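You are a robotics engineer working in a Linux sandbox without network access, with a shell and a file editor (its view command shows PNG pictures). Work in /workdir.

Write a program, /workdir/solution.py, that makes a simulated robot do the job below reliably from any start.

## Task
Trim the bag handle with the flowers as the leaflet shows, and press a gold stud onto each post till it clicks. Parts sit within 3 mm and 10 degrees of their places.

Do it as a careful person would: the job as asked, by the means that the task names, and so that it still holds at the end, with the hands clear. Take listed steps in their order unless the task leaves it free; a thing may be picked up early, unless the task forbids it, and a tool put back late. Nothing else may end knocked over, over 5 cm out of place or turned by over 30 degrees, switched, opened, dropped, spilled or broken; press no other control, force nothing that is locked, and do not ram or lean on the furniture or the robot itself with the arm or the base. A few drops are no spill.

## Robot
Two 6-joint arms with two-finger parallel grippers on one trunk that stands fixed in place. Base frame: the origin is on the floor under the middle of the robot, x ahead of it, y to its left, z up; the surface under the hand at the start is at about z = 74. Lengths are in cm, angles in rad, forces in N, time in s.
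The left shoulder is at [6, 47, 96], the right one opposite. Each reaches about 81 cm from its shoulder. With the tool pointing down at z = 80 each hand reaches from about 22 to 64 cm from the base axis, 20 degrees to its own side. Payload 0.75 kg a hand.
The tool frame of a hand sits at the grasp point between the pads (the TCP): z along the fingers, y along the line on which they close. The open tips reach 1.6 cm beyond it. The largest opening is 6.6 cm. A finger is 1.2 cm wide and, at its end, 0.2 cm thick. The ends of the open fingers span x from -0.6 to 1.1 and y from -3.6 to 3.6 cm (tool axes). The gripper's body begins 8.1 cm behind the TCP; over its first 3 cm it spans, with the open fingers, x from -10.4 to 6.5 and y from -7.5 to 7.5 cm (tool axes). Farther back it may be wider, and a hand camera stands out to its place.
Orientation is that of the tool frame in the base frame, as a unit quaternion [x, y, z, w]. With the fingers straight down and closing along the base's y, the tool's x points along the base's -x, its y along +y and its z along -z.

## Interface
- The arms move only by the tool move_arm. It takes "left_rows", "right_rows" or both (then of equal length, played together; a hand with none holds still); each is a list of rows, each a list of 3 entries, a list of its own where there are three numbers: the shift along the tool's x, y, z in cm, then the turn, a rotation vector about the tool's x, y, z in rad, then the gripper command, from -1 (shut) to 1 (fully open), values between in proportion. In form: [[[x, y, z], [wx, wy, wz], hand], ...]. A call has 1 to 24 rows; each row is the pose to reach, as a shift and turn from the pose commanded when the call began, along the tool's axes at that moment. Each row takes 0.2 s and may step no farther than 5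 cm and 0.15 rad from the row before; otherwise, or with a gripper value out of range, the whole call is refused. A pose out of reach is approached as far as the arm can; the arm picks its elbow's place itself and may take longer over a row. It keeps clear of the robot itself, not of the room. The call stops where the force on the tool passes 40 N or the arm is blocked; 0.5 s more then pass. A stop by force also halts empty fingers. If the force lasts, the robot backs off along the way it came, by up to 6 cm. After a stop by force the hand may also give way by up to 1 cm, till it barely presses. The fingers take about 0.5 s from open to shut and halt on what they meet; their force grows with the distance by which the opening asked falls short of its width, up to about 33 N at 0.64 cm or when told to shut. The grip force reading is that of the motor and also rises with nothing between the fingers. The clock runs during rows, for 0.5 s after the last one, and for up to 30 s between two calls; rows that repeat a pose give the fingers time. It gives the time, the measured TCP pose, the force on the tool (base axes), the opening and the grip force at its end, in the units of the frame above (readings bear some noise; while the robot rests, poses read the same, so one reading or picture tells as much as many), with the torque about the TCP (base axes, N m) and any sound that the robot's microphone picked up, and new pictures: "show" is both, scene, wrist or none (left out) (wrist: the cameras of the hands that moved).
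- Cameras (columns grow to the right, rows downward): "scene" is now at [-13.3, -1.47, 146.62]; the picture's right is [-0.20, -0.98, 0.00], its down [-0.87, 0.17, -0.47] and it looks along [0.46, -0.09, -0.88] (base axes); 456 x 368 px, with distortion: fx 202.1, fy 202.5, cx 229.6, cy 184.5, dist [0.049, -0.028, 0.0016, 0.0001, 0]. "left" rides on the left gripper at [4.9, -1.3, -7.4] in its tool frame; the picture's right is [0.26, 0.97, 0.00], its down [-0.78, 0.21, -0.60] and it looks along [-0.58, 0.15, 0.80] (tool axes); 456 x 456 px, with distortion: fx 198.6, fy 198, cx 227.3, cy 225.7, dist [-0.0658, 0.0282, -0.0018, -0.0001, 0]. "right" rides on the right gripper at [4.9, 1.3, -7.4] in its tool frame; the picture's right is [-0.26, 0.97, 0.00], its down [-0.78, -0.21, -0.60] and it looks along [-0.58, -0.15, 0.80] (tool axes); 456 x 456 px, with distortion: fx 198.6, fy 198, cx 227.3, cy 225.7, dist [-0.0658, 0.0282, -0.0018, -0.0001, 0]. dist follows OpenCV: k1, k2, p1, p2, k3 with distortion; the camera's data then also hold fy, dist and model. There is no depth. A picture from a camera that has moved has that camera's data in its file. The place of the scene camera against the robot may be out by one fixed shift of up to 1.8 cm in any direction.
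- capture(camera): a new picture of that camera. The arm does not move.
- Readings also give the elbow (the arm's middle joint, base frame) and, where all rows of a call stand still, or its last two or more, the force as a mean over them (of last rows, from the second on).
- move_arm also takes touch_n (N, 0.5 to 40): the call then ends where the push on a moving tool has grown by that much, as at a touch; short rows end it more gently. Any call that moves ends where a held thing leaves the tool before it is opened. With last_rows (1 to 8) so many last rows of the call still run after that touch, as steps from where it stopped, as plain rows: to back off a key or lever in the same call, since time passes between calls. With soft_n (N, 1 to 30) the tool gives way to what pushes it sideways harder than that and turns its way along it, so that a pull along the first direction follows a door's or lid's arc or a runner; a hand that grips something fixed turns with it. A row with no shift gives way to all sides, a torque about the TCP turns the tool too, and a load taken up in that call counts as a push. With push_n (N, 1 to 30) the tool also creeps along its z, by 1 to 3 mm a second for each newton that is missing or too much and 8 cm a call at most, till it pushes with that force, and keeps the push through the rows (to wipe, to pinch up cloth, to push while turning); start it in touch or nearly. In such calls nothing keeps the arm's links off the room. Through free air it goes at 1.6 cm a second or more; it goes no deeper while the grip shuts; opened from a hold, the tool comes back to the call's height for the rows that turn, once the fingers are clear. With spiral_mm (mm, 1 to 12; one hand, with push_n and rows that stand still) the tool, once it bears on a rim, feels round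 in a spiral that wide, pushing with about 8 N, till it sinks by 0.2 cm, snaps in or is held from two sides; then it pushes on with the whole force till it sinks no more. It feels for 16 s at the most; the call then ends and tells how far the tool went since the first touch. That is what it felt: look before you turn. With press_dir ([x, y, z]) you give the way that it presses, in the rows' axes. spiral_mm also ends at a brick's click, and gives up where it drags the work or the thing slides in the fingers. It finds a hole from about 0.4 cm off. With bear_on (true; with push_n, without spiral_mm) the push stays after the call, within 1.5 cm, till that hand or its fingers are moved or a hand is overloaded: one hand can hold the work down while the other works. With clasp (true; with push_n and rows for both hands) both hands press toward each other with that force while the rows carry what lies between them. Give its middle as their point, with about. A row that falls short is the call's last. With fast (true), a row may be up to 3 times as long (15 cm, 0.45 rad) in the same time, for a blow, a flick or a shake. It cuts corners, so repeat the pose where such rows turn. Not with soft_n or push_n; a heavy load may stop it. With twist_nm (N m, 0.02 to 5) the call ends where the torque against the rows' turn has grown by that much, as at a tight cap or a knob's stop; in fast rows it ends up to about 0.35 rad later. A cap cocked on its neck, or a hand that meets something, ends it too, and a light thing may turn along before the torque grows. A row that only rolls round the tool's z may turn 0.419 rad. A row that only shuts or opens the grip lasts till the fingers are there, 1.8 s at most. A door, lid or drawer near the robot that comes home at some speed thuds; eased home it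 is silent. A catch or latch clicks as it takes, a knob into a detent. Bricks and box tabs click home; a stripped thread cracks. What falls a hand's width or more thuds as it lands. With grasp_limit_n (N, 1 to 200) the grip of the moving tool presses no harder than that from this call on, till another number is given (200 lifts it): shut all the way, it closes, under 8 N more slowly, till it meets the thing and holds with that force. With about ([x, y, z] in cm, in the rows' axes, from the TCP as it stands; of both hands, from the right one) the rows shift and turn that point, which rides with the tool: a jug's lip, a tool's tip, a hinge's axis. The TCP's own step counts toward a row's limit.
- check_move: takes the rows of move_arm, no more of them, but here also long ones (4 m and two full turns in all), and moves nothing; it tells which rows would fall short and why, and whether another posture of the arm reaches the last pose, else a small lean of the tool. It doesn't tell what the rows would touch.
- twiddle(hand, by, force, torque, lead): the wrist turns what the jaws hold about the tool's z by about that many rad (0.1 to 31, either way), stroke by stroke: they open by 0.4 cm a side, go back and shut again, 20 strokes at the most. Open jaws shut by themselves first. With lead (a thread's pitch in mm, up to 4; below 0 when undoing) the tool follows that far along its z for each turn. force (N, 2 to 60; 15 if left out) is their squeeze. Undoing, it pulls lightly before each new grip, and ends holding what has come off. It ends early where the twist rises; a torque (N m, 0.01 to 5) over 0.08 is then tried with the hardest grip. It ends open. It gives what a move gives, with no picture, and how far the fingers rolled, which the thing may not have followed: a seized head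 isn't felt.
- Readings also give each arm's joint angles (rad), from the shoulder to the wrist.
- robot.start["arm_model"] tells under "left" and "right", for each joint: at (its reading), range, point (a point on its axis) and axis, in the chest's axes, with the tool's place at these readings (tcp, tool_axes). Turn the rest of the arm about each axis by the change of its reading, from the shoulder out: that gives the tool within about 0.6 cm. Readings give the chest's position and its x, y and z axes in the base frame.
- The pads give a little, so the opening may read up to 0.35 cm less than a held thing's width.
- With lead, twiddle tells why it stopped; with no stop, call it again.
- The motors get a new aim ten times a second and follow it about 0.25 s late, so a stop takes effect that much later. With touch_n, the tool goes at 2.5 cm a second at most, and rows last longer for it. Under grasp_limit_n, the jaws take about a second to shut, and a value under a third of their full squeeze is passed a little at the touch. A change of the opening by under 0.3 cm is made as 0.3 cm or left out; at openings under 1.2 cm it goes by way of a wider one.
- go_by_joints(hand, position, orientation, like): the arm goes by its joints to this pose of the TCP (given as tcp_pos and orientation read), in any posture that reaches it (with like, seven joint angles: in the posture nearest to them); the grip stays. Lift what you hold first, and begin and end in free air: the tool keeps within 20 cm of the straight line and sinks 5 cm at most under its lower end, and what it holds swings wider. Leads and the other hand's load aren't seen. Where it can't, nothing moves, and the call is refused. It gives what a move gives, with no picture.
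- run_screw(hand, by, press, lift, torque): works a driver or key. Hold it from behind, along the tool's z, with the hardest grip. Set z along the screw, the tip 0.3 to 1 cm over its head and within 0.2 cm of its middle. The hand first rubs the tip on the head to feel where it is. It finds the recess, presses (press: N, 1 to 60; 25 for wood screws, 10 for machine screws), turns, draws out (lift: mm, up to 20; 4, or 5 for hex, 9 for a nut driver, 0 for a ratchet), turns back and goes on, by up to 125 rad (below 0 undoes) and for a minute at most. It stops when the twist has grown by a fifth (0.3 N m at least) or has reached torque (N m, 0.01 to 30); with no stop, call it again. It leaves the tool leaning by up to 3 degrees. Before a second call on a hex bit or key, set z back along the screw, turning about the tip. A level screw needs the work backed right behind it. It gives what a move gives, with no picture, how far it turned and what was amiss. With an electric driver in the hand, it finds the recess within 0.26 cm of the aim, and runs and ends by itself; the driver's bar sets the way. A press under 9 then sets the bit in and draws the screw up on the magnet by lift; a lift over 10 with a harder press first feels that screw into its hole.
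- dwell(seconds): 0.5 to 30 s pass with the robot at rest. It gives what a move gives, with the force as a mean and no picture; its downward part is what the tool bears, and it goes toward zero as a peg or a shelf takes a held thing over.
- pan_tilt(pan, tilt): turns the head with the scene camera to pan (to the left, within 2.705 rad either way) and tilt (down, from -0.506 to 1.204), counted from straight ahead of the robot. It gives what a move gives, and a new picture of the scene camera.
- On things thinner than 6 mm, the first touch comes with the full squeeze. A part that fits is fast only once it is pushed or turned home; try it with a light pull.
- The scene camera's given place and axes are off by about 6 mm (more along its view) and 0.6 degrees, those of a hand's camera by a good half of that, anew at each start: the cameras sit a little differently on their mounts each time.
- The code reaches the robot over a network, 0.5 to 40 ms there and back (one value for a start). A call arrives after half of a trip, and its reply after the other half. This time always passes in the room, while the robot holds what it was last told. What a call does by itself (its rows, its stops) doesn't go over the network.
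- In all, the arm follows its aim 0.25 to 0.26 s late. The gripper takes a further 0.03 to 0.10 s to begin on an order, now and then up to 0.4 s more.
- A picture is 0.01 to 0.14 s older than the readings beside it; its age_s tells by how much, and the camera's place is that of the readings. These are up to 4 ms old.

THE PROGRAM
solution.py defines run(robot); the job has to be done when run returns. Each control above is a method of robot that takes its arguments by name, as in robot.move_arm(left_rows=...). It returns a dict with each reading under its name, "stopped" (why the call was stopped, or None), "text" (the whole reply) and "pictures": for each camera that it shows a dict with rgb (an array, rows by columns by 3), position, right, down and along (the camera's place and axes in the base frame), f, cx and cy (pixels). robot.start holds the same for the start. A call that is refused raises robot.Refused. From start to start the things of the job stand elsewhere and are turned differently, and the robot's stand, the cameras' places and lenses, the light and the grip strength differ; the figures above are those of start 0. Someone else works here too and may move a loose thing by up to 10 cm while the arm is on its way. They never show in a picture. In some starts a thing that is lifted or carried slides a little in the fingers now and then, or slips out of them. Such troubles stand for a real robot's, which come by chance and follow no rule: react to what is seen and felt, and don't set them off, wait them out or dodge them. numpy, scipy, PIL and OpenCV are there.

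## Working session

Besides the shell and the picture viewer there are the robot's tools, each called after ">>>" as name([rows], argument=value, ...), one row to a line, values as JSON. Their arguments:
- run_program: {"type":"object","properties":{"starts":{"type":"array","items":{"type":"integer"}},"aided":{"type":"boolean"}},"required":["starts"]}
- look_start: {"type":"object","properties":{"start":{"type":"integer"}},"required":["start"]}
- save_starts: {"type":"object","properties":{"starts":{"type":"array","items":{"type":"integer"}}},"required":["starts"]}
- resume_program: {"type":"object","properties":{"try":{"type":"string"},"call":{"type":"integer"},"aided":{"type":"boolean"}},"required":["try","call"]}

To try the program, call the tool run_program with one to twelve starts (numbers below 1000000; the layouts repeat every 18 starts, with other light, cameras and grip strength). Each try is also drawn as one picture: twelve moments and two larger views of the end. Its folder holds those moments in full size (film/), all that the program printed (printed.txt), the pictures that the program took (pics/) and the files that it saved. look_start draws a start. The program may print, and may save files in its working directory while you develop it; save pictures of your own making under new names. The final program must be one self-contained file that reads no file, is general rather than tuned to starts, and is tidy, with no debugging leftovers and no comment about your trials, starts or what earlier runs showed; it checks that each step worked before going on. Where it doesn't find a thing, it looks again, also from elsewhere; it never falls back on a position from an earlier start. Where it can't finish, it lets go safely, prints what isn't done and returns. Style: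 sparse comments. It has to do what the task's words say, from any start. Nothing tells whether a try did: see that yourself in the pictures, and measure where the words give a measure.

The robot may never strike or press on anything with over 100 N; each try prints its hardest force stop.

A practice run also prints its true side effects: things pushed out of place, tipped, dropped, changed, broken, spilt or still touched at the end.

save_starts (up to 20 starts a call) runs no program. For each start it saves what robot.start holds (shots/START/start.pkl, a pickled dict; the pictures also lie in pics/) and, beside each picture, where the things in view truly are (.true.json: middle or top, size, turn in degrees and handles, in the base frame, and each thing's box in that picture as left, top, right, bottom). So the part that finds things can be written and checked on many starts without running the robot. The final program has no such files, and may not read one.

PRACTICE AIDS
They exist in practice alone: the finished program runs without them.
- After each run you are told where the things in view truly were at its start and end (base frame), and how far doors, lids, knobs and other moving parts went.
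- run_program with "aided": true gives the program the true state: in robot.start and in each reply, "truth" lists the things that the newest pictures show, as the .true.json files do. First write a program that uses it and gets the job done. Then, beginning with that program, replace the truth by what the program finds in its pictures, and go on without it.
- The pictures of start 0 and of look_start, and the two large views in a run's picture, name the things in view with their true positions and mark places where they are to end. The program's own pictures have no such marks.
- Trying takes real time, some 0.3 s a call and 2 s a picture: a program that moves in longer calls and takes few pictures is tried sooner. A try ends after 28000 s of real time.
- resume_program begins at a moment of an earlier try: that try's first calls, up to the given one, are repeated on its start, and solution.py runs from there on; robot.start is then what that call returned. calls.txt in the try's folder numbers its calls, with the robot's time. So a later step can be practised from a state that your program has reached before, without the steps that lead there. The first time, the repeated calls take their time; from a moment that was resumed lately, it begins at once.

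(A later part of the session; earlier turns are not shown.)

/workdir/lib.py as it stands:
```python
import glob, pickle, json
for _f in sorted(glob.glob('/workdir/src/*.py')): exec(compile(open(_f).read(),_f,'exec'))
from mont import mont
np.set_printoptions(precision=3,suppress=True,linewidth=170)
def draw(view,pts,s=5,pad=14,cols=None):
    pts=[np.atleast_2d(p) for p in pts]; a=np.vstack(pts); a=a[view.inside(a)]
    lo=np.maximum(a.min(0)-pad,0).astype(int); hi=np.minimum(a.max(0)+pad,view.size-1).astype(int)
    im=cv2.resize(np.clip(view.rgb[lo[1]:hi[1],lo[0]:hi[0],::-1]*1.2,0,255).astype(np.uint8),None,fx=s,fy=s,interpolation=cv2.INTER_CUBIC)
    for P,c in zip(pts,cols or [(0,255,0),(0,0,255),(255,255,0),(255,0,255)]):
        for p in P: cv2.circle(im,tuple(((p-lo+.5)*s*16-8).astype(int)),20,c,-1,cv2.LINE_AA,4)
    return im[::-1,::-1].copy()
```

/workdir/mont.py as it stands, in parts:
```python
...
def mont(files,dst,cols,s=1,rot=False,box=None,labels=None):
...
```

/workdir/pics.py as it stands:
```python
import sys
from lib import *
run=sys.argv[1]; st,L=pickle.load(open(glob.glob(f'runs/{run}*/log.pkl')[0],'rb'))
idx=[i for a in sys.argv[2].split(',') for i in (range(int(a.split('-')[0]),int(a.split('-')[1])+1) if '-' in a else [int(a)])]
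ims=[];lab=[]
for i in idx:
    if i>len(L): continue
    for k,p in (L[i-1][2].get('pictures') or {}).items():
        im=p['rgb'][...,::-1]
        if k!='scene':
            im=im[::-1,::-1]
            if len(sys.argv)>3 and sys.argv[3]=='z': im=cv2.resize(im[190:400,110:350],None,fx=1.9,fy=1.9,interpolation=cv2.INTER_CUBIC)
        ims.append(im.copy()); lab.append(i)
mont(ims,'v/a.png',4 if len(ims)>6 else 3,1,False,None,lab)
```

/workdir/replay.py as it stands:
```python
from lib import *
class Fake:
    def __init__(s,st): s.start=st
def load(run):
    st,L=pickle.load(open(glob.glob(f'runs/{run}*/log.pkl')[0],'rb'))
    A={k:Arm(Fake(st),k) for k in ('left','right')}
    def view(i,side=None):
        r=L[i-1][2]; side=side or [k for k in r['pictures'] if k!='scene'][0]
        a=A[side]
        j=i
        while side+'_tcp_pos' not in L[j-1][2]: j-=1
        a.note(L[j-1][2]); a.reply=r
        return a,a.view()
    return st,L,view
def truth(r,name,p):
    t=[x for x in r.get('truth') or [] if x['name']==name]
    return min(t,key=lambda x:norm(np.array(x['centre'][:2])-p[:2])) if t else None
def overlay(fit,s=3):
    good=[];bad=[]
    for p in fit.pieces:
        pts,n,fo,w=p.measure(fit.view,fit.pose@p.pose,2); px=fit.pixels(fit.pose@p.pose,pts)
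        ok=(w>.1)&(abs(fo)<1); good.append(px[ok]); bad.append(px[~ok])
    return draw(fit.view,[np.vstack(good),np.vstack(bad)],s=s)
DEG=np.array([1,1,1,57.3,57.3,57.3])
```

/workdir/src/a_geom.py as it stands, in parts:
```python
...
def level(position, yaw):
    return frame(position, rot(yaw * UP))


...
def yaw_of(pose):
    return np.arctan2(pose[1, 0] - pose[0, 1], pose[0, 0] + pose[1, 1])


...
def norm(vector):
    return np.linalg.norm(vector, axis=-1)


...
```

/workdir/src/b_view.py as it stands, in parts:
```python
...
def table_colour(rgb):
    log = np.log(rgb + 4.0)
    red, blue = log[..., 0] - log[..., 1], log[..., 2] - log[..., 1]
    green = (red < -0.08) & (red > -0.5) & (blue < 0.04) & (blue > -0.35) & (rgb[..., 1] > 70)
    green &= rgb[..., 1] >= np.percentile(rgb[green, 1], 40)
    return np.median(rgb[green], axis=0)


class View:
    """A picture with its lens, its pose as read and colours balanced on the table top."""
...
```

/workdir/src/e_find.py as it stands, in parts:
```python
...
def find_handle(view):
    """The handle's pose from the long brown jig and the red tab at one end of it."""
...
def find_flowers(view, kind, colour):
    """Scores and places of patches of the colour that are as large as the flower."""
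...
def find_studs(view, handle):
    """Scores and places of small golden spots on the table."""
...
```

```bash
cd /workdir && cat dev/exp1.py dev/exp3.py mont.py; ls runs; python3 - <<'E'
import pickle,glob
st,L=pickle.load(open(glob.glob('runs/013_start16*/log.pkl')[0],'rb'))
print([ (i+1,n,list((r.get('pictures') or {}).keys())) for i,(n,k,r) in enumerate(L)])
for t in L[2][2]['truth']: print({k:v for k,v in t.items() if k not in('box',)})
E
```

```text
def approach(arm, kind, colour, place, heading, hold, spin, heights):
    for i, h in enumerate(heights):
        arm.move(raised(place @ hold, h), show='wrist')
        view = arm.view()
        if i == 0:
            found = spots(view, kind, colour, place[2, 3])
            p = min(found, key=lambda f: norm(f - place[:3, 3]))
            place = level(p, heading)
            if kind != 'stud':
                t = petal_turn(view, kind, colour, place) - spin
                place = place @ level((0, 0, 0), wrap(t, 2 * np.pi / PETALS[kind]))
        s = 1 if i == 0 else 0.4
        fit = fit_part(view, kind, colour, place, [s, s, s, .04, .04, .15 if kind != 'stud' else 1e-4], (8, 8, 6, 4, 3, 2, 2), spin)
        place = fit.place
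        print(len(LOG), 'h', h, 'share %.2f' % fit.share, 'place', place[:3, 3], 'rot', np.degrees(rotvec(place[:3, :3])), 'miss', untwist(inv(place) @ arm.pose @ inv(hold)) * [1, 1, 1, 57, 57, 57], 'sig', fit.sigma * [1, 1, 1, 57, 57, 57])
    return place


def run(robot):
    robot = Spy(robot)
    try:
        L, R = Arm(robot, 'left'), Arm(robot, 'right')
        H = things(robot, 'bag handle')[0]
        handle = level((H['centre'][0], H['centre'][1] - .6, 75.37), -np.pi / 2)
        large, small, studs = things(robot, 'large flower'), things(robot, 'small flower'), things(robot, 'press stud')
        R.move(frame((30, -38, 104)) @ TOOL_DOWN)
        tilt = .5
        for n, (kind, colour, t, name) in enumerate([('large', 'pink', large[0], 'large flower'), ('large', 'blue', large[1], 'large flower'), ('stud', 'gold', studs[1], 'press stud')]):
            print('=====', kind, colour, t['centre'], t['yaw'])
            index = [0, 1, 0][n]
            put = -np.pi / 6
            spin = 0.0
            hold = holding(tilt, .15, .55) if kind != 'stud' else holding(tilt, .35, .5)
            place = level(t['centre'][:2] + [t['foot_top_z'][0]], -.6)
            L.move(raised(place @ hold, 10))
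            place = approach(L, kind, colour, place, -.6, hold, spin, [7, 3, 1.2, 0.3, 0])
            r = L.fingers(0, grasp_limit_n=20 if kind != 'stud' else 200, show='wrist')
            print(r['text'][:700])
            grip = inv(L.pose) @ place
            L.move(raised(L.pose, 3), shift=1, show='wrist')
            print('opening', L.opening, nearest(robot, name, place[:3, 3]))
            f = fit_part(L.view(), kind, colour, L.pose @ grip, [.3, .2, .3, .05, .08, .1 if kind != 'stud' else 1e-4], spin=spin)
            grip = inv(L.pose) @ f.place
            print('held', f.share, untwist(hold @ grip) * [1, 1, 1, 57, 57, 57], f.sigma * [1, 1, 1, 57, 57, 57])
            seat = post_pose(index) @ level((0, 0, 0), put + np.pi / 2)
            L.move(raised(L.pose, 4))
            for i, h in enumerate([6, 3.2, 2.2, 1.7]):
                L.move(raised(handle @ seat @ inv(grip), h), show='wrist')
                v = L.view()
                hf = fit_handle(v, handle, [1, 1, 1, .04, .04, .04], [40, 30, 20, 12, 8, 8, 5, 3, 2, 2, 2] if i == 0 else [12, 8, 5, 3, 2, 2])
                handle = hf.place
                f = fit_part(v, kind, colour, L.pose @ grip, [.2, .1, .2, .03, .05, .05 if kind != 'stud' else 1e-4], (4, 3, 2, 2), spin=spin)
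                grip = inv(L.pose) @ f.place
                print(len(LOG), h, 'handle', handle[:3, 3], np.degrees(rotvec(handle[:3, :3])), [p.hits for p in hf.pieces], 'grip', untwist(hold @ grip) * [1, 1, 1, 57, 57, 57], '%.2f' % f.share)
                print('    rel', untwist(inv(handle @ post_pose(index)) @ f.place) * [1, 1, 1, 57, 57, 57], nearest(robot, name, f.place[:3, 3]), nearest(robot, 'bag handle', f.place[:3, 3]))
            for h in [1.0, .3]:
                r = L.move(raised(handle @ seat @ inv(grip), h), shift=.4, show='wrist')
                v = L.view()
                hf = fit_handle(v, handle, [1, 1, 1, .04, .04, .04], [8, 5, 3, 2, 2])
                handle = hf.place
                f = fit_part(v, kind, colour, L.pose @ grip, [.2, .1, .2, .03, .05, .05 if kind != 'stud' else 1e-4], (8, 6, 4, 3, 2, 2), spin=spin)
                print(len(LOG), h, '    rel', untwist(inv(handle @ post_pose(index)) @ f.place) * [1, 1, 1, 57, 57, 57], nearest(robot, name, f.place[:3, 3]), r['left_wrist_force'], r['stopped'])
            if kind == 'stud':
                down = inv(L.forward(L.angles + L.lead)[0])[:3, :3] @ -UP
                r = L.send([L.angles + L.lead] * 3, push_n=25, spiral_mm=5, press_dir=down.tolist(), show='wrist')
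                print(r['text'][:1200], nearest(robot, name, f.place[:3, 3]))
            L.fingers(L.opening + 1.0, show='wrist')
            L.move(raised(L.pose, 4), show='wrist')
            print('end', nearest(robot, name, f.place[:3, 3]))
            L.move(raised(L.pose, 4), grip=1.0)
    finally:
        dump(robot)
DEG = np.array([1, 1, 1, 57.3, 57.3, 57.3])


def brief(r, side):
    return [l for l in r['text'].split('\n') if not l.startswith(('left_', 'right_', 'chest', 'head', 'time')) and 'joints allow' not in l], r[side + '_wrist_force'], r.get(side + '_mean force')


def approach(arm, kind, colour, place, heading, hold, spin, heights):
    for i, h in enumerate(heights):
        arm.move(raised(place @ hold, h), show='wrist')
        view = arm.view()
        if i == 0:
            found = spots(view, kind, colour, place[2, 3])
            p = min(found, key=lambda f: norm(f - place[:3, 3]))
            place = level(p, heading)
            if kind != 'stud':
                t = petal_turn(view, kind, colour, place) - spin
                place = place @ level((0, 0, 0), wrap(t, 2 * np.pi / PETALS[kind]))
        s = 1 if i == 0 else 0.4
        fit = fit_part(view, kind, colour, place, [s, s, s, .04, .04, .15] if kind != 'stud' else [s, s, s, 1e-4, 1e-4, 1e-4], (8, 8, 6, 4, 3, 2, 2), spin)
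        place = fit.place
        print(len(LOG), 'h', h, 'share %.2f' % fit.share, 'place', place[:3, 3], 'miss', untwist(inv(place) @ arm.pose @ inv(hold)) * DEG)
    return place


def run(robot):
    robot = Spy(robot)
    try:
        L, A = Arm(robot, 'left'), Arm(robot, 'right')
        H = things(robot, 'bag handle')[0]
        handle = level((H['centre'][0], H['centre'][1] - .6, 75.37), -np.pi / 2)
        studs = things(robot, 'press stud')
        L.move(frame((30, 38, 104)) @ TOOL_DOWN)
        A.resync()
        kind, colour, name = 'stud', 'gold', 'press stud'
        for n, (t, index, tilt, off) in enumerate([(studs[2], 2, .4, 0), (studs[3], 3, .3, 0), (studs[0], 4, .2, .15)]):
            print('=====', t['centre'], t['yaw'])
            put = .6
            spin = 0.0
            hold = holding(tilt, .35, .5)
            place = level(t['centre'][:2] + [t['foot_top_z'][0]], .6)
            A.move(raised(place @ hold, 10), grip=0.2)
            place = approach(A, kind, colour, place, .6, hold, spin, [7, 3, 1.2, 0.3, 0])
            r = A.fingers(0, grasp_limit_n=200, show='wrist')
            grip = inv(A.pose) @ place
            A.move(raised(A.pose, 3), shift=1, show='wrist')
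            print('opening', A.opening, nearest(robot, name, place[:3, 3]))
            f = fit_part(A.view(), kind, colour, A.pose @ grip, [.3, .2, .3, .01, .03, 1e-4], spin=spin)
            grip = inv(A.pose) @ f.place
            print('held', f.share, untwist(hold @ grip) * DEG, f.sigma * DEG)
            seat = level((0, 0, 0), put + np.pi / 2) @ frame((0, off, 0))
            post = handle @ post_pose(index)
            A.move(raised(A.pose, 4))
            for i, h in enumerate([6, 3.2, 2.2, 1.8, 1.55]):
                r = A.move(raised(post @ seat @ inv(grip), h), show='wrist', free=h > 1.5)
                v = A.view()
                hf = fit_handle(v, post, index, [[]] * 5, [1, 1, 1, .04, .04, .04] if i == 0 else [.2, .2, .2, .01, .01, .01], [40, 30, 20, 12, 8, 8, 5, 3, 2, 2, 2] if i == 0 else [6, 4, 3, 2, 2])
                post = hf.place
                print(len(LOG), h, 'rel', untwist(inv(post) @ A.pose @ grip) * DEG, nearest(robot, name, post[:3, 3]), nearest(robot, 'bag handle', post[:3, 3])[1], r['right_wrist_force'])
            K = np.array([300, 300, 300, 150, 150, 150.])
            A.move(raised(post @ seat @ inv(grip), .75), shift=.3, free=False, show='wrist')
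            post = fit_handle(A.view(), post, index, [[]] * 5, [.2, .2, .2, .01, .01, .01], [6, 4, 3, 2, 2]).place
            print(len(LOG), 'set rel', untwist(inv(post) @ A.pose @ grip) * DEG, nearest(robot, name, post[:3, 3]), brief(A.reply, 'right'))
            A.fingers(2.5, show='wrist')
            A.move(raised(A.pose, 2), free=False)
            A.fingers(0, show='wrist')
            print(len(LOG), nearest(robot, name, post[:3, 3]))
            tip = holding(tilt, 0, .05)
            for h in (3.2, 2.8, 2.5):
                A.move(raised(post @ seat @ tip, h), show='wrist')
                post = fit_handle(A.view(), post, index, [[]] * 5, [.2, .2, .2, .01, .01, .01], [6, 4, 3, 2, 2]).place
                print(len(LOG), h, 'rel', untwist(inv(post) @ A.pose @ inv(tip)) * DEG, nearest(robot, name, post[:3, 3]))
            A.move(raised(post @ seat @ tip, 2.2), free=False)
            base = A.lead.copy()
            for F in (2, 6, 10, 14, 18, 22, 26, 30):
                tau = A.forward(A.angles)[1][:3].T @ (-F * UP) / 100
                q0 = A.solve(raised(post @ seat @ tip, (inv(post) @ A.pose @ inv(tip))[2, 3]), A.angles)
                c0, c1 = A.angles + A.lead, q0 + base + tau / K
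                r = A.send([c0 + (c1 - c0) * u for u in (.3, .6, .85, 1, 1, 1)], show='wrist')
                post = fit_handle(A.view(), post, index, [[]] * 5, [.2, .2, .2, .01, .01, .01], [6, 4, 3, 2, 2]).place
                print(len(LOG), F, 'rel', untwist(inv(post) @ A.pose @ inv(tip)) * DEG, nearest(robot, name, post[:3, 3]), brief(r, 'right'), 'lead', np.round(1000 * (A.lead - base)))
                if 'click' in r['text'] or r['stopped']:
                    break
            c0, c1 = A.angles + A.lead, A.angles + base
            A.send([c0 + (c1 - c0) * u for u in (.3, .6, .85, 1, 1, 1)])
            A.move(raised(A.pose, 4), show='wrist', free=False)
            print(len(LOG), 'end', A.pose[:3, 3], nearest(robot, name, post[:3, 3]))
            A.move(raised(A.pose, 4), free=False)
    finally:
        dump(robot)
import cv2, numpy as np
def mont(files,dst,cols,s=1,rot=False,box=None,labels=None):
    ims=[]
    for i,f in enumerate(files):
        im=cv2.imread(f) if isinstance(f,str) else f
        if box: im=im[box[1]:box[3],box[0]:box[2]]
        if rot: im=im[::-1,::-1]
        im=cv2.resize(im,None,fx=s,fy=s,interpolation=cv2.INTER_CUBIC if s>=1 else cv2.INTER_AREA).copy()
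        if labels: cv2.putText(im,str(labels[i]),(4,16),0,0.55,(0,255,255),2)
        ims.append(im)
    h=max(i.shape[0] for i in ims); w=max(i.shape[1] for i in ims)
    rows=(len(ims)+cols-1)//cols
    out=np.zeros((h*rows,w*cols,3),np.uint8)
    for i,im in enumerate(ims):
        out[i//cols*h:i//cols*h+im.shape[0],i%cols*w:i%cols*w+im.shape[1]]=im
    cv2.imwrite(dst,out)
002_start8
003_start8
004_start11
004_start4
005_start11
005_start4
006_start8
007_start8
008_start21
008_start40
008_start8
009_start8
010_start8
011_start8
012_start8
013_start10
013_start12
013_start14
013_start16
013_start2
013_start7
[(1, 'move_arm', []), (2, 'move_arm', []), (3, 'pan_tilt', ['scene']), (4, 'move_arm', ['left']), (5, 'move_arm', ['left']), (6, 'move_arm', ['left']), (7, 'move_arm', []), (8, 'move_arm', ['right']), (9, 'move_arm', ['right']), (10, 'move_arm', ['right']), (11, 'move_arm', [])]
{'name': 'large flower', 'centre': [40.1, 28.3, 75.8], 'size': [5.0, 4.6, 0.8], 'yaw': -42.0, 'tilt': 0, 'foot_top_z': [75.4, 76.2]}
{'name': 'large flower', 'centre': [32.3, 32.6, 75.8], 'size': [5.0, 4.6, 0.8], 'yaw': -93.0, 'tilt': 0, 'foot_top_z': [75.4, 76.2]}
{'name': 'large flower', 'centre': [39.7, 20.3, 75.8], 'size': [5.0, 4.6, 0.8], 'yaw': -25.0, 'tilt': 0, 'foot_top_z': [75.4, 76.2]}
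{'name': 'large flower', 'centre': [31.6, 16.7, 75.8], 'size': [5.0, 4.6, 0.8], 'yaw': -59.0, 'tilt': 0, 'foot_top_z': [75.4, 76.2]}
{'name': 'large flower', 'centre': [31.9, 24.7, 75.8], 'size': [5.0, 4.6, 0.8], 'yaw': -76.0, 'tilt': 0, 'foot_top_z': [75.4, 76.2]}
{'name': 'small flower', 'centre': [32.8, -17.6, 75.8], 'size': [3.3, 3.4, 0.7], 'yaw': -77.0, 'tilt': 0, 'foot_top_z': [75.4, 76.1]}
{'name': 'small flower', 'centre': [39.3, -21.3, 75.8], 'size': [3.3, 3.4, 0.7], 'yaw': -26.0, 'tilt': 0, 'foot_top_z': [75.4, 76.1]}
{'name': 'small flower', 'centre': [33.2, -11.0, 75.8], 'size': [3.3, 3.4, 0.7], 'yaw': -94.0, 'tilt': 0, 'foot_top_z': [75.4, 76.1]}
{'name': 'small flower', 'centre': [39.7, -14.7, 75.8], 'size': [3.3, 3.4, 0.7], 'yaw': -43.0, 'tilt': 0, 'foot_top_z': [75.4, 76.1]}
{'name': 'small flower', 'centre': [32.5, -24.2, 75.8], 'size': [3.3, 3.4, 0.7], 'yaw': -60.0, 'tilt': 0, 'foot_top_z': [75.4, 76.1]}
{'name': 'press stud', 'centre': [23.0, 8.1, 74.7], 'size': [1.5, 1.5, 1.4], 'yaw': 67.0, 'tilt': 0, 'foot_top_z': [74.0, 75.4]}
{'name': 'press stud', 'centre': [26.6, -10.1, 74.7], 'size': [1.5, 1.5, 1.4], 'yaw': -71.0, 'tilt': 0, 'foot_top_z': [74.0, 75.4]}
{'name': 'press stud', 'centre': [54.9, 32.0, 74.7], 'size': [1.5, 1.5, 1.4], 'yaw': -93.0, 'tilt': 0, 'foot_top_z': [74.0, 75.4]}
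{'name': 'press stud', 'centre': [44.6, -3.9, 74.7], 'size': [1.5, 1.5, 1.4], 'yaw': 46.0, 'tilt': 0, 'foot_top_z': [74.0, 75.4]}
{'name': 'press stud', 'centre': [27.6, 3.9, 74.7], 'size': [1.5, 1.5, 1.4], 'yaw': -21.0, 'tilt': 0, 'foot_top_z': [74.0, 75.4]}
{'name': 'letter c stamp', 'centre': [37.4, -48.7, 76.0], 'size': [1.6, 2.4, 2.9], 'yaw': -90.0, 'tilt': 0, 'foot_top_z': [74.6, 77.5]}
```

```bash
cd /workdir && python3 - <<'E'
from lib import *
ims=[];lab=[]
for s in (2,7,10,12,14,16):
    st,L=pickle.load(open(glob.glob(f'runs/013_start{s}/log.pkl')[0],'rb'))
    im=L[2][2]['pictures']['scene']['rgb'][...,::-1]
    ims.append(cv2.resize(im[90:300,60:400],None,fx=2,fy=2,interpolation=cv2.INTER_CUBIC)); lab.append(s)
mont(ims,'v/a.png',2,1,False,None,lab)
E
```

```text
(no output)
```

View /workdir/v/a.png

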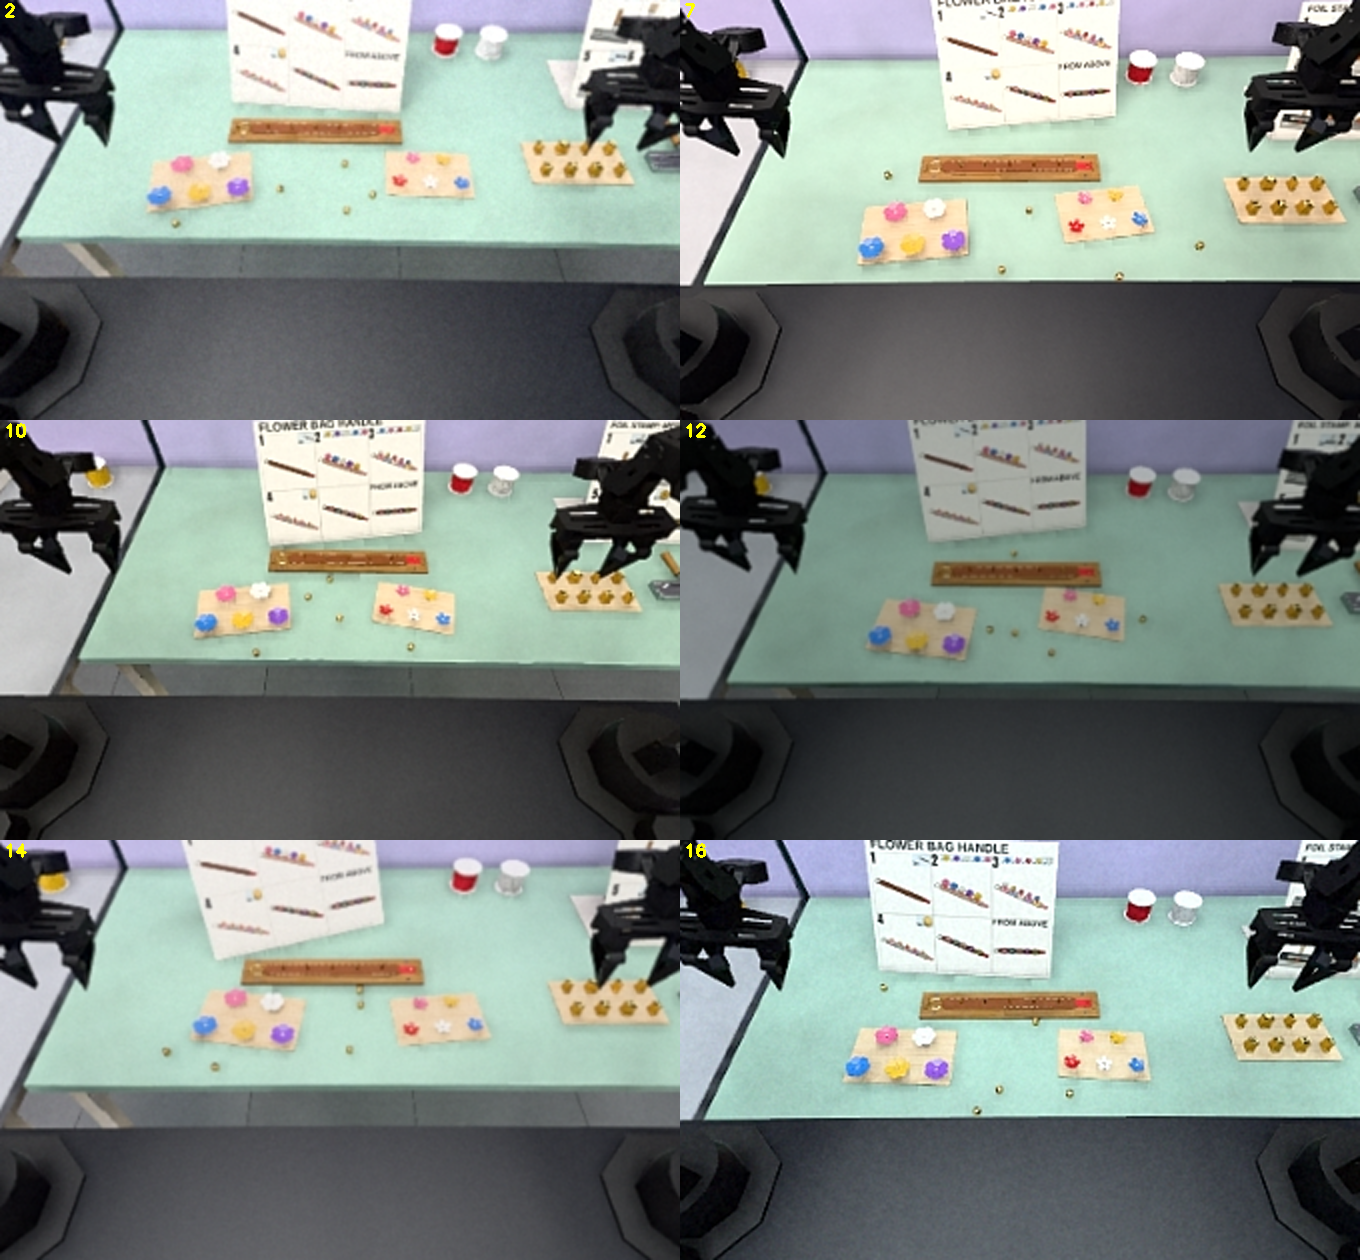

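```bash
cd /workdir && cat > t_det.py <<'E'
from replay import *
import time
LG=['pink','blue','white','purple','yellow']; SM=['white','yellow','red','pink','blue']
def test(view,T,tag):
    t0=time.time()
    h=find_handle(view)
    H=[t for t in T if t['name']=='bag handle']
    if h is None: print(tag,'NO HANDLE'); h=level((H[0]['centre'][0],H[0]['centre'][1],75.35),-np.pi/2) if H else level((50,0,75),-np.pi/2)
    else: print(tag,'handle err',h[:2,3]-H[0]['centre'][:2],'yaw %.1f'%np.degrees(yaw_of(h)))
    for kind,cols in (('large',LG),('small',SM)):
        tt=[t for t in T if t['name']==kind+' flower']
        s=''
        for k,c in enumerate(cols):
            f=find_flowers(view,kind,c)
            s+=f' {c}:'
            for sc,p in f[:3]:
                d=norm(p[:2]-tt[k]['centre'][:2]) if len(tt)==5 else min([norm(p[:2]-t['centre'][:2]) for t in tt]+[99])
                s+=('%.2f(%.1f)'%(sc,d) if d<3 else '[%.2f@%.0f,%.0f]'%(sc,p[0],p[1]))
        print('   ',kind,s)
    tt=[t for t in T if t['name']=='press stud']; s=''
    for sc,p in find_studs(view,h):
        d=min([norm(p[:2]-t['centre'][:2]) for t in tt]+[99])
        s+=(' %.2f(%.1f)'%(sc,d) if d<3 else ' [%.2f@%.0f,%.0f]'%(sc,p[0],p[1]))
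    print('    studs',len(tt),s,'t %.1f'%(time.time()-t0))
if __name__=='__main__':
  for s in (2,7,10,12,14,16):
    st,L,view=load(f'013_start{s}')if 0 else (None,None,None)
    st,L=pickle.load(open(f'runs/013_start{s}/log.pkl','rb'))
    p=L[2][2]['pictures']['scene']
    test(View(p,table_colour(p['rgb'].astype(float))),L[2][2]['truth'],s)
E
python3 t_det.py
```

```text
Traceback (most recent call last):
  File "/workdir/t_det.py", line 30, in <module>
    test(View(p,table_colour(p['rgb'].astype(float))),L[2][2]['truth'],s)
    ~~~~^^^^^^^^^^^^^^^^^^^^^^^^^^^^^^^^^^^^^^^^^^^^^^^^^^^^^^^^^^^^^^^^^
  File "/workdir/t_det.py", line 9, in test
    else: print(tag,'handle err',h[:2,3]-H[0]['centre'][:2],'yaw %.1f'%np.degrees(yaw_of(h)))
                                         ~^^^
IndexError: list index out of range
```

```bash
cd /workdir && python3 - <<'E'
import pickle,glob
for s in (2,7,10,12,14,16):
    st,L=pickle.load(open(f'runs/013_start{s}/log.pkl','rb'))
    print(s,[t['name'] for t in L[2][2]['truth']][14:], [t['name'] for t in st['truth']][14:])
E
```

```text
2 ['press stud', 'letter c stamp'] ['press stud', 'large peg board']
7 ['letter c stamp', 'letter e stamp'] ['large peg board', 'small peg board']
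10 ['large peg board', 'letter c stamp'] ['small peg board', 'large peg board']
12 ['press stud', 'letter c stamp'] ['press stud', 'small peg board']
14 ['press stud', 'letter c stamp'] ['press stud', 'large peg board']
16 ['press stud', 'letter c stamp'] ['press stud', 'large peg board']
```

```bash
cd /workdir && python3 - <<'E'
import re
s=open('t_det.py').read()
s=s.replace("def test(view,T,tag):","HP={0:(54.5,2),1:(49.5,2),2:(59.5,7),3:(59.5,12),4:(59.5,-8),5:(49.5,-3),6:(49.5,2),7:(49.5,2),8:(49.5,2),16:(49.5,2),9:(59.5,7),10:(59.5,-3),11:(59.5,12),12:(54.5,2),15:(54.5,2),13:(49.5,12),14:(59.5,2),17:(49.5,7)}\ndef test(view,T,tag):")
s=s.replace("H=[t for t in T if t['name']=='bag handle']","H=[{'centre':HP[int(str(tag).split('_')[0])%18]}]")
open('t_det.py','w').write(s)
E
python3 t_det.py
```

```text
2 handle err [ 0.2 -1.3] yaw -90.0
    large  pink:0.69(1.4) blue:0.96(1.3) white:0.92(1.5)[0.58@59,64][0.57@52,64] purple:0.87(1.3) yellow:0.52(1.4)[0.41@46,-55][0.33@53,-50]
    small  white:0.96(0.6)[0.83@83,65][0.81@53,65] yellow:[0.91@41,30][0.85@47,-55][0.79@53,-49] red:[0.55@59,-11]0.38(0.6) pink:[0.92@49,35]0.45(0.7) blue:0.82(0.7)[0.78@40,37]
    studs 5  0.34(1.4) 0.26(1.1) 0.26(1.0) 0.26(1.0) 0.22(0.8) [0.17@64,25] t 0.9
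7 handle err [-0.847  0.097] yaw -89.2
    large  pink:0.80(0.6)[0.36@81,-32] blue:0.98(0.8) white:0.97(0.4)[0.68@84,-35][0.57@61,65] purple:0.91(0.5) yellow:0.73(0.4)[0.34@43,-53]
    small  white:0.98(0.6)[0.76@85,-33][0.63@85,-36] yellow:[0.85@29,21]0.80(0.9)[0.68@43,-52] red:0.76(0.5)[0.67@48,-14][0.64@82,-31] pink:[0.91@36,25][0.75@80,-32]0.63(0.9) blue:0.87(0.7)[0.77@28,28]
    studs 4  0.70(1.2) 0.53(0.5) 0.51(0.2) [0.50@47,29] 0.40(0.9) [0.19@53,21] [0.18@53,-17] t 0.9
10 handle err [-1.401  1.101] yaw -90.7
    large  pink:0.91(0.8) blue:0.99(0.7) white:0.93(0.9)[0.85@85,-46][0.54@26,36] purple:0.94(0.9) yellow:0.89(0.9)[0.30@47,-50]
    small  white:0.94(1.7)[0.67@63,65][0.59@85,-48] yellow:0.84(2.1)[0.72@46,-51][0.71@39,22] red:[0.67@57,-18]0.53(1.8) pink:[0.82@47,27]0.53(1.6) blue:0.91(1.9)[0.67@38,30]
    studs 4  0.39(1.3) 0.39(0.9) [0.37@52,3] 0.36(1.3) 0.35(1.8) t 0.8
12 handle err [-1.4 -1.2] yaw -90.0
    large  pink:0.87(1.4)[0.41@85,-34] blue:1.00(1.5) white:0.95(1.2)[0.50@79,60][0.49@81,-44] purple:0.93(1.3) yellow:0.73(1.5)[0.63@47,-55][0.53@41,-55]
    small  white:0.99(1.1)[0.67@76,65][0.67@22,46] yellow:[0.87@33,22][0.75@47,-55][0.70@41,-49] red:[0.66@53,-15][0.59@82,-32][0.47@85,-35] pink:[0.85@42,25][0.70@85,-33]0.57(1.1) blue:0.80(1.1)[0.68@35,30]
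    studs 5  0.33(1.3) 0.31(1.3) 0.30(1.7) 0.23(1.3) 0.23(1.1) t 0.8
14 handle err [-0.637 -0.301] yaw -89.4
    large  pink:0.72(0.4) blue:0.98(0.5) white:0.94(0.3)[0.65@62,65][0.51@64,27] purple:0.89(0.5) yellow:[0.65@52,-55][0.57@46,-55]0.44(0.4)
    small  white:0.98(0.4)[0.61@63,65][0.60@77,60] yellow:[0.92@41,19][0.74@47,-55][0.73@47,-49] red:[0.67@59,-15]0.49(0.5) pink:[0.92@50,22]0.49(0.4) blue:0.80(0.5)[0.77@43,27]
    studs 5  0.51(0.8) 0.42(0.6) 0.40(0.3) 0.37(0.7) 0.30(0.4) t 0.8
16 handle err [0.027 0.398] yaw -89.5
    large  pink:0.96(0.3)[0.85@82,-32] blue:1.00(0.2) white:0.96(0.6)[0.63@62,65][0.52@23,62] purple:0.91(0.2) yellow:0.82(0.1)[0.32@44,-54]
    small  white:0.98(0.7)[0.67@63,65][0.57@85,-9] yellow:0.94(0.8)[0.78@32,25][0.69@38,-48] red:0.83(0.6)[0.78@49,-14][0.66@79,-32] pink:[0.78@40,28]0.74(0.8)[0.61@82,-33] blue:0.92(0.7)[0.64@32,33]
    studs 5  0.50(0.5) 0.48(0.3) 0.42(0.2) 0.38(0.1) 0.31(0.5) [0.23@54,22] [0.17@54,-17] t 0.9
```

```bash
cd /workdir && python3 - <<'E'
from lib import *
st=pickle.load(open('shots/0/start.pkl','rb'))
for s in ('left','right'):
    m=st['arm_model'][s]
    for k in m: print(s,k,np.array(m[k]).tolist())
l=pickle.load(open('lay.pkl','rb')); print(type(l), l[0] if 0 else str(l)[:600])
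E
cat t_lay2.py | head -40
```

```text
left at [0.76655, 0.36774, 0.0, 1.41511, -0.00017, 1.37567, 0.76166]
left range [[-3.05433, 3.05433], [-1.81514, 1.22173], [0.0, 0.0], [0.03491, 3.10669], [-3.05433, 3.05433], [-1.8326, 2.19911], [-3.05433, 3.05433]]
left point [[6.0, 47.0, -4.81], [6.0, 47.0, 0.0], [6.0, 47.0, 0.0], [17.77, 35.66, 25.85], [31.86, 22.1, 21.64], [38.9, 15.32, 19.54], [38.77, 15.44, 9.07]]
left axis [[0.0, 0.0, -1.0], [0.6937, 0.7203, 0.0], [0.0, 0.0, 0.0], [0.6937, 0.7203, 0.0], [-0.7042, 0.6781, 0.2104], [0.6937, 0.7203, 0.0001], [0.0121, -0.0118, 0.9999]]
left slides [False, False, False, False, False, False, False]
left tcp [38.66, 15.56, -0.43]
left tool_axes [[-0.9999, 0.0041, 0.0114], [0.0042, 0.9999, 0.0118], [-0.0113, 0.0118, -0.9999]]
right at [0.77231, 0.3845, 0.0, 1.38771, 0.00122, 1.38474, 0.76637]
right range [[-3.05433, 3.05433], [-1.81514, 1.22173], [0.0, 0.0], [0.03491, 3.10669], [-3.05433, 3.05433], [-1.8326, 2.19911], [-3.05433, 3.05433]]
right point [[6.0, -47.0, -4.8], [6.0, -47.0, 0.0], [6.0, -47.0, 0.0], [18.01, -35.29, 25.58], [32.05, -21.62, 21.57], [39.07, -14.78, 19.57], [38.94, -14.89, 9.1]]
right axis [[0.0, 0.0, 1.0], [-0.6978, 0.7163, 0.0], [0.0, 0.0, 0.0], [-0.6978, 0.7163, 0.0], [0.7018, 0.6837, -0.2001], [-0.6977, 0.7164, 0.0012], [-0.0119, -0.0099, -0.9999]]
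right slides [False, False, False, False, False, False, False]
right tcp [38.84, -14.98, -0.4]
right tool_axes [[-0.9999, -0.0049, 0.0111], [-0.005, 0.9999, -0.0098], [-0.0111, -0.0099, -0.9999]]
<class 'dict'> {0: {'H': [], 'est': (np.float64(55.0), np.float64(2.5)), 'T': {('large flower', (39.5, 27.3, 75.8)): {'name': 'large flower', 'centre': [39.5, 27.3, 75.8], 'size': [5.0, 4.6, 0.8], 'yaw': -39.0, 'tilt': 0, 'foot_top_z': [75.4, 76.2]}, ('large flower', (31.6, 31.3, 75.8)): {'name': 'large flower', 'centre': [31.6, 31.3, 75.8], 'size': [5.0, 4.6, 0.8], 'yaw': -90.0, 'tilt': 0, 'foot_top_z': [75.4, 76.2]}, ('large flower', (39.5, 19.3, 75.8)): {'name': 'large flower', 'centre': [39.5, 19.3, 75.8], 'size': [5.0, 4.6, 0.8], 'yaw': -22.0, 'tilt': 0, 'foot_top_z': [75.4, 76.2]}, ('large flower', (31
from lib import *
O=pickle.load(open('lay.pkl','rb'))
for k,o in O.items():
    hx=49.5+5*round((o['est'][0]-49.5)/5); hy=2+5*round((o['est'][1]-2+.5)/5)
    posts=[np.array([hx,hy-.6+5.6*(2-i)]) for i in range(5)]
    g=lambda n:[np.array(t['centre'][:2]) for (nm,_),t in o['T'].items() if nm==n]
    sh=[np.array([6,47]),np.array([6,-47])]
    def best(p,q):
        d=[max(norm(p-s),norm(q-s)) for s in sh]; i=int(np.argmin(d)); return 'LR'[i]+'%.0f'%d[i]
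    print(k,(hx,hy),'large',[best(p,q) for p,q in zip(g('large flower'),posts)],'small',[best(p,q) for p,q in zip(g('small flower'),posts)],'posts',[best(q,q) for q in posts],'studs',[best(p,p) for p in g('press stud')])
```

```bash
cd /workdir && python3 pics.py 013_start14 4-6,8-10
```

```text
(no output)
```

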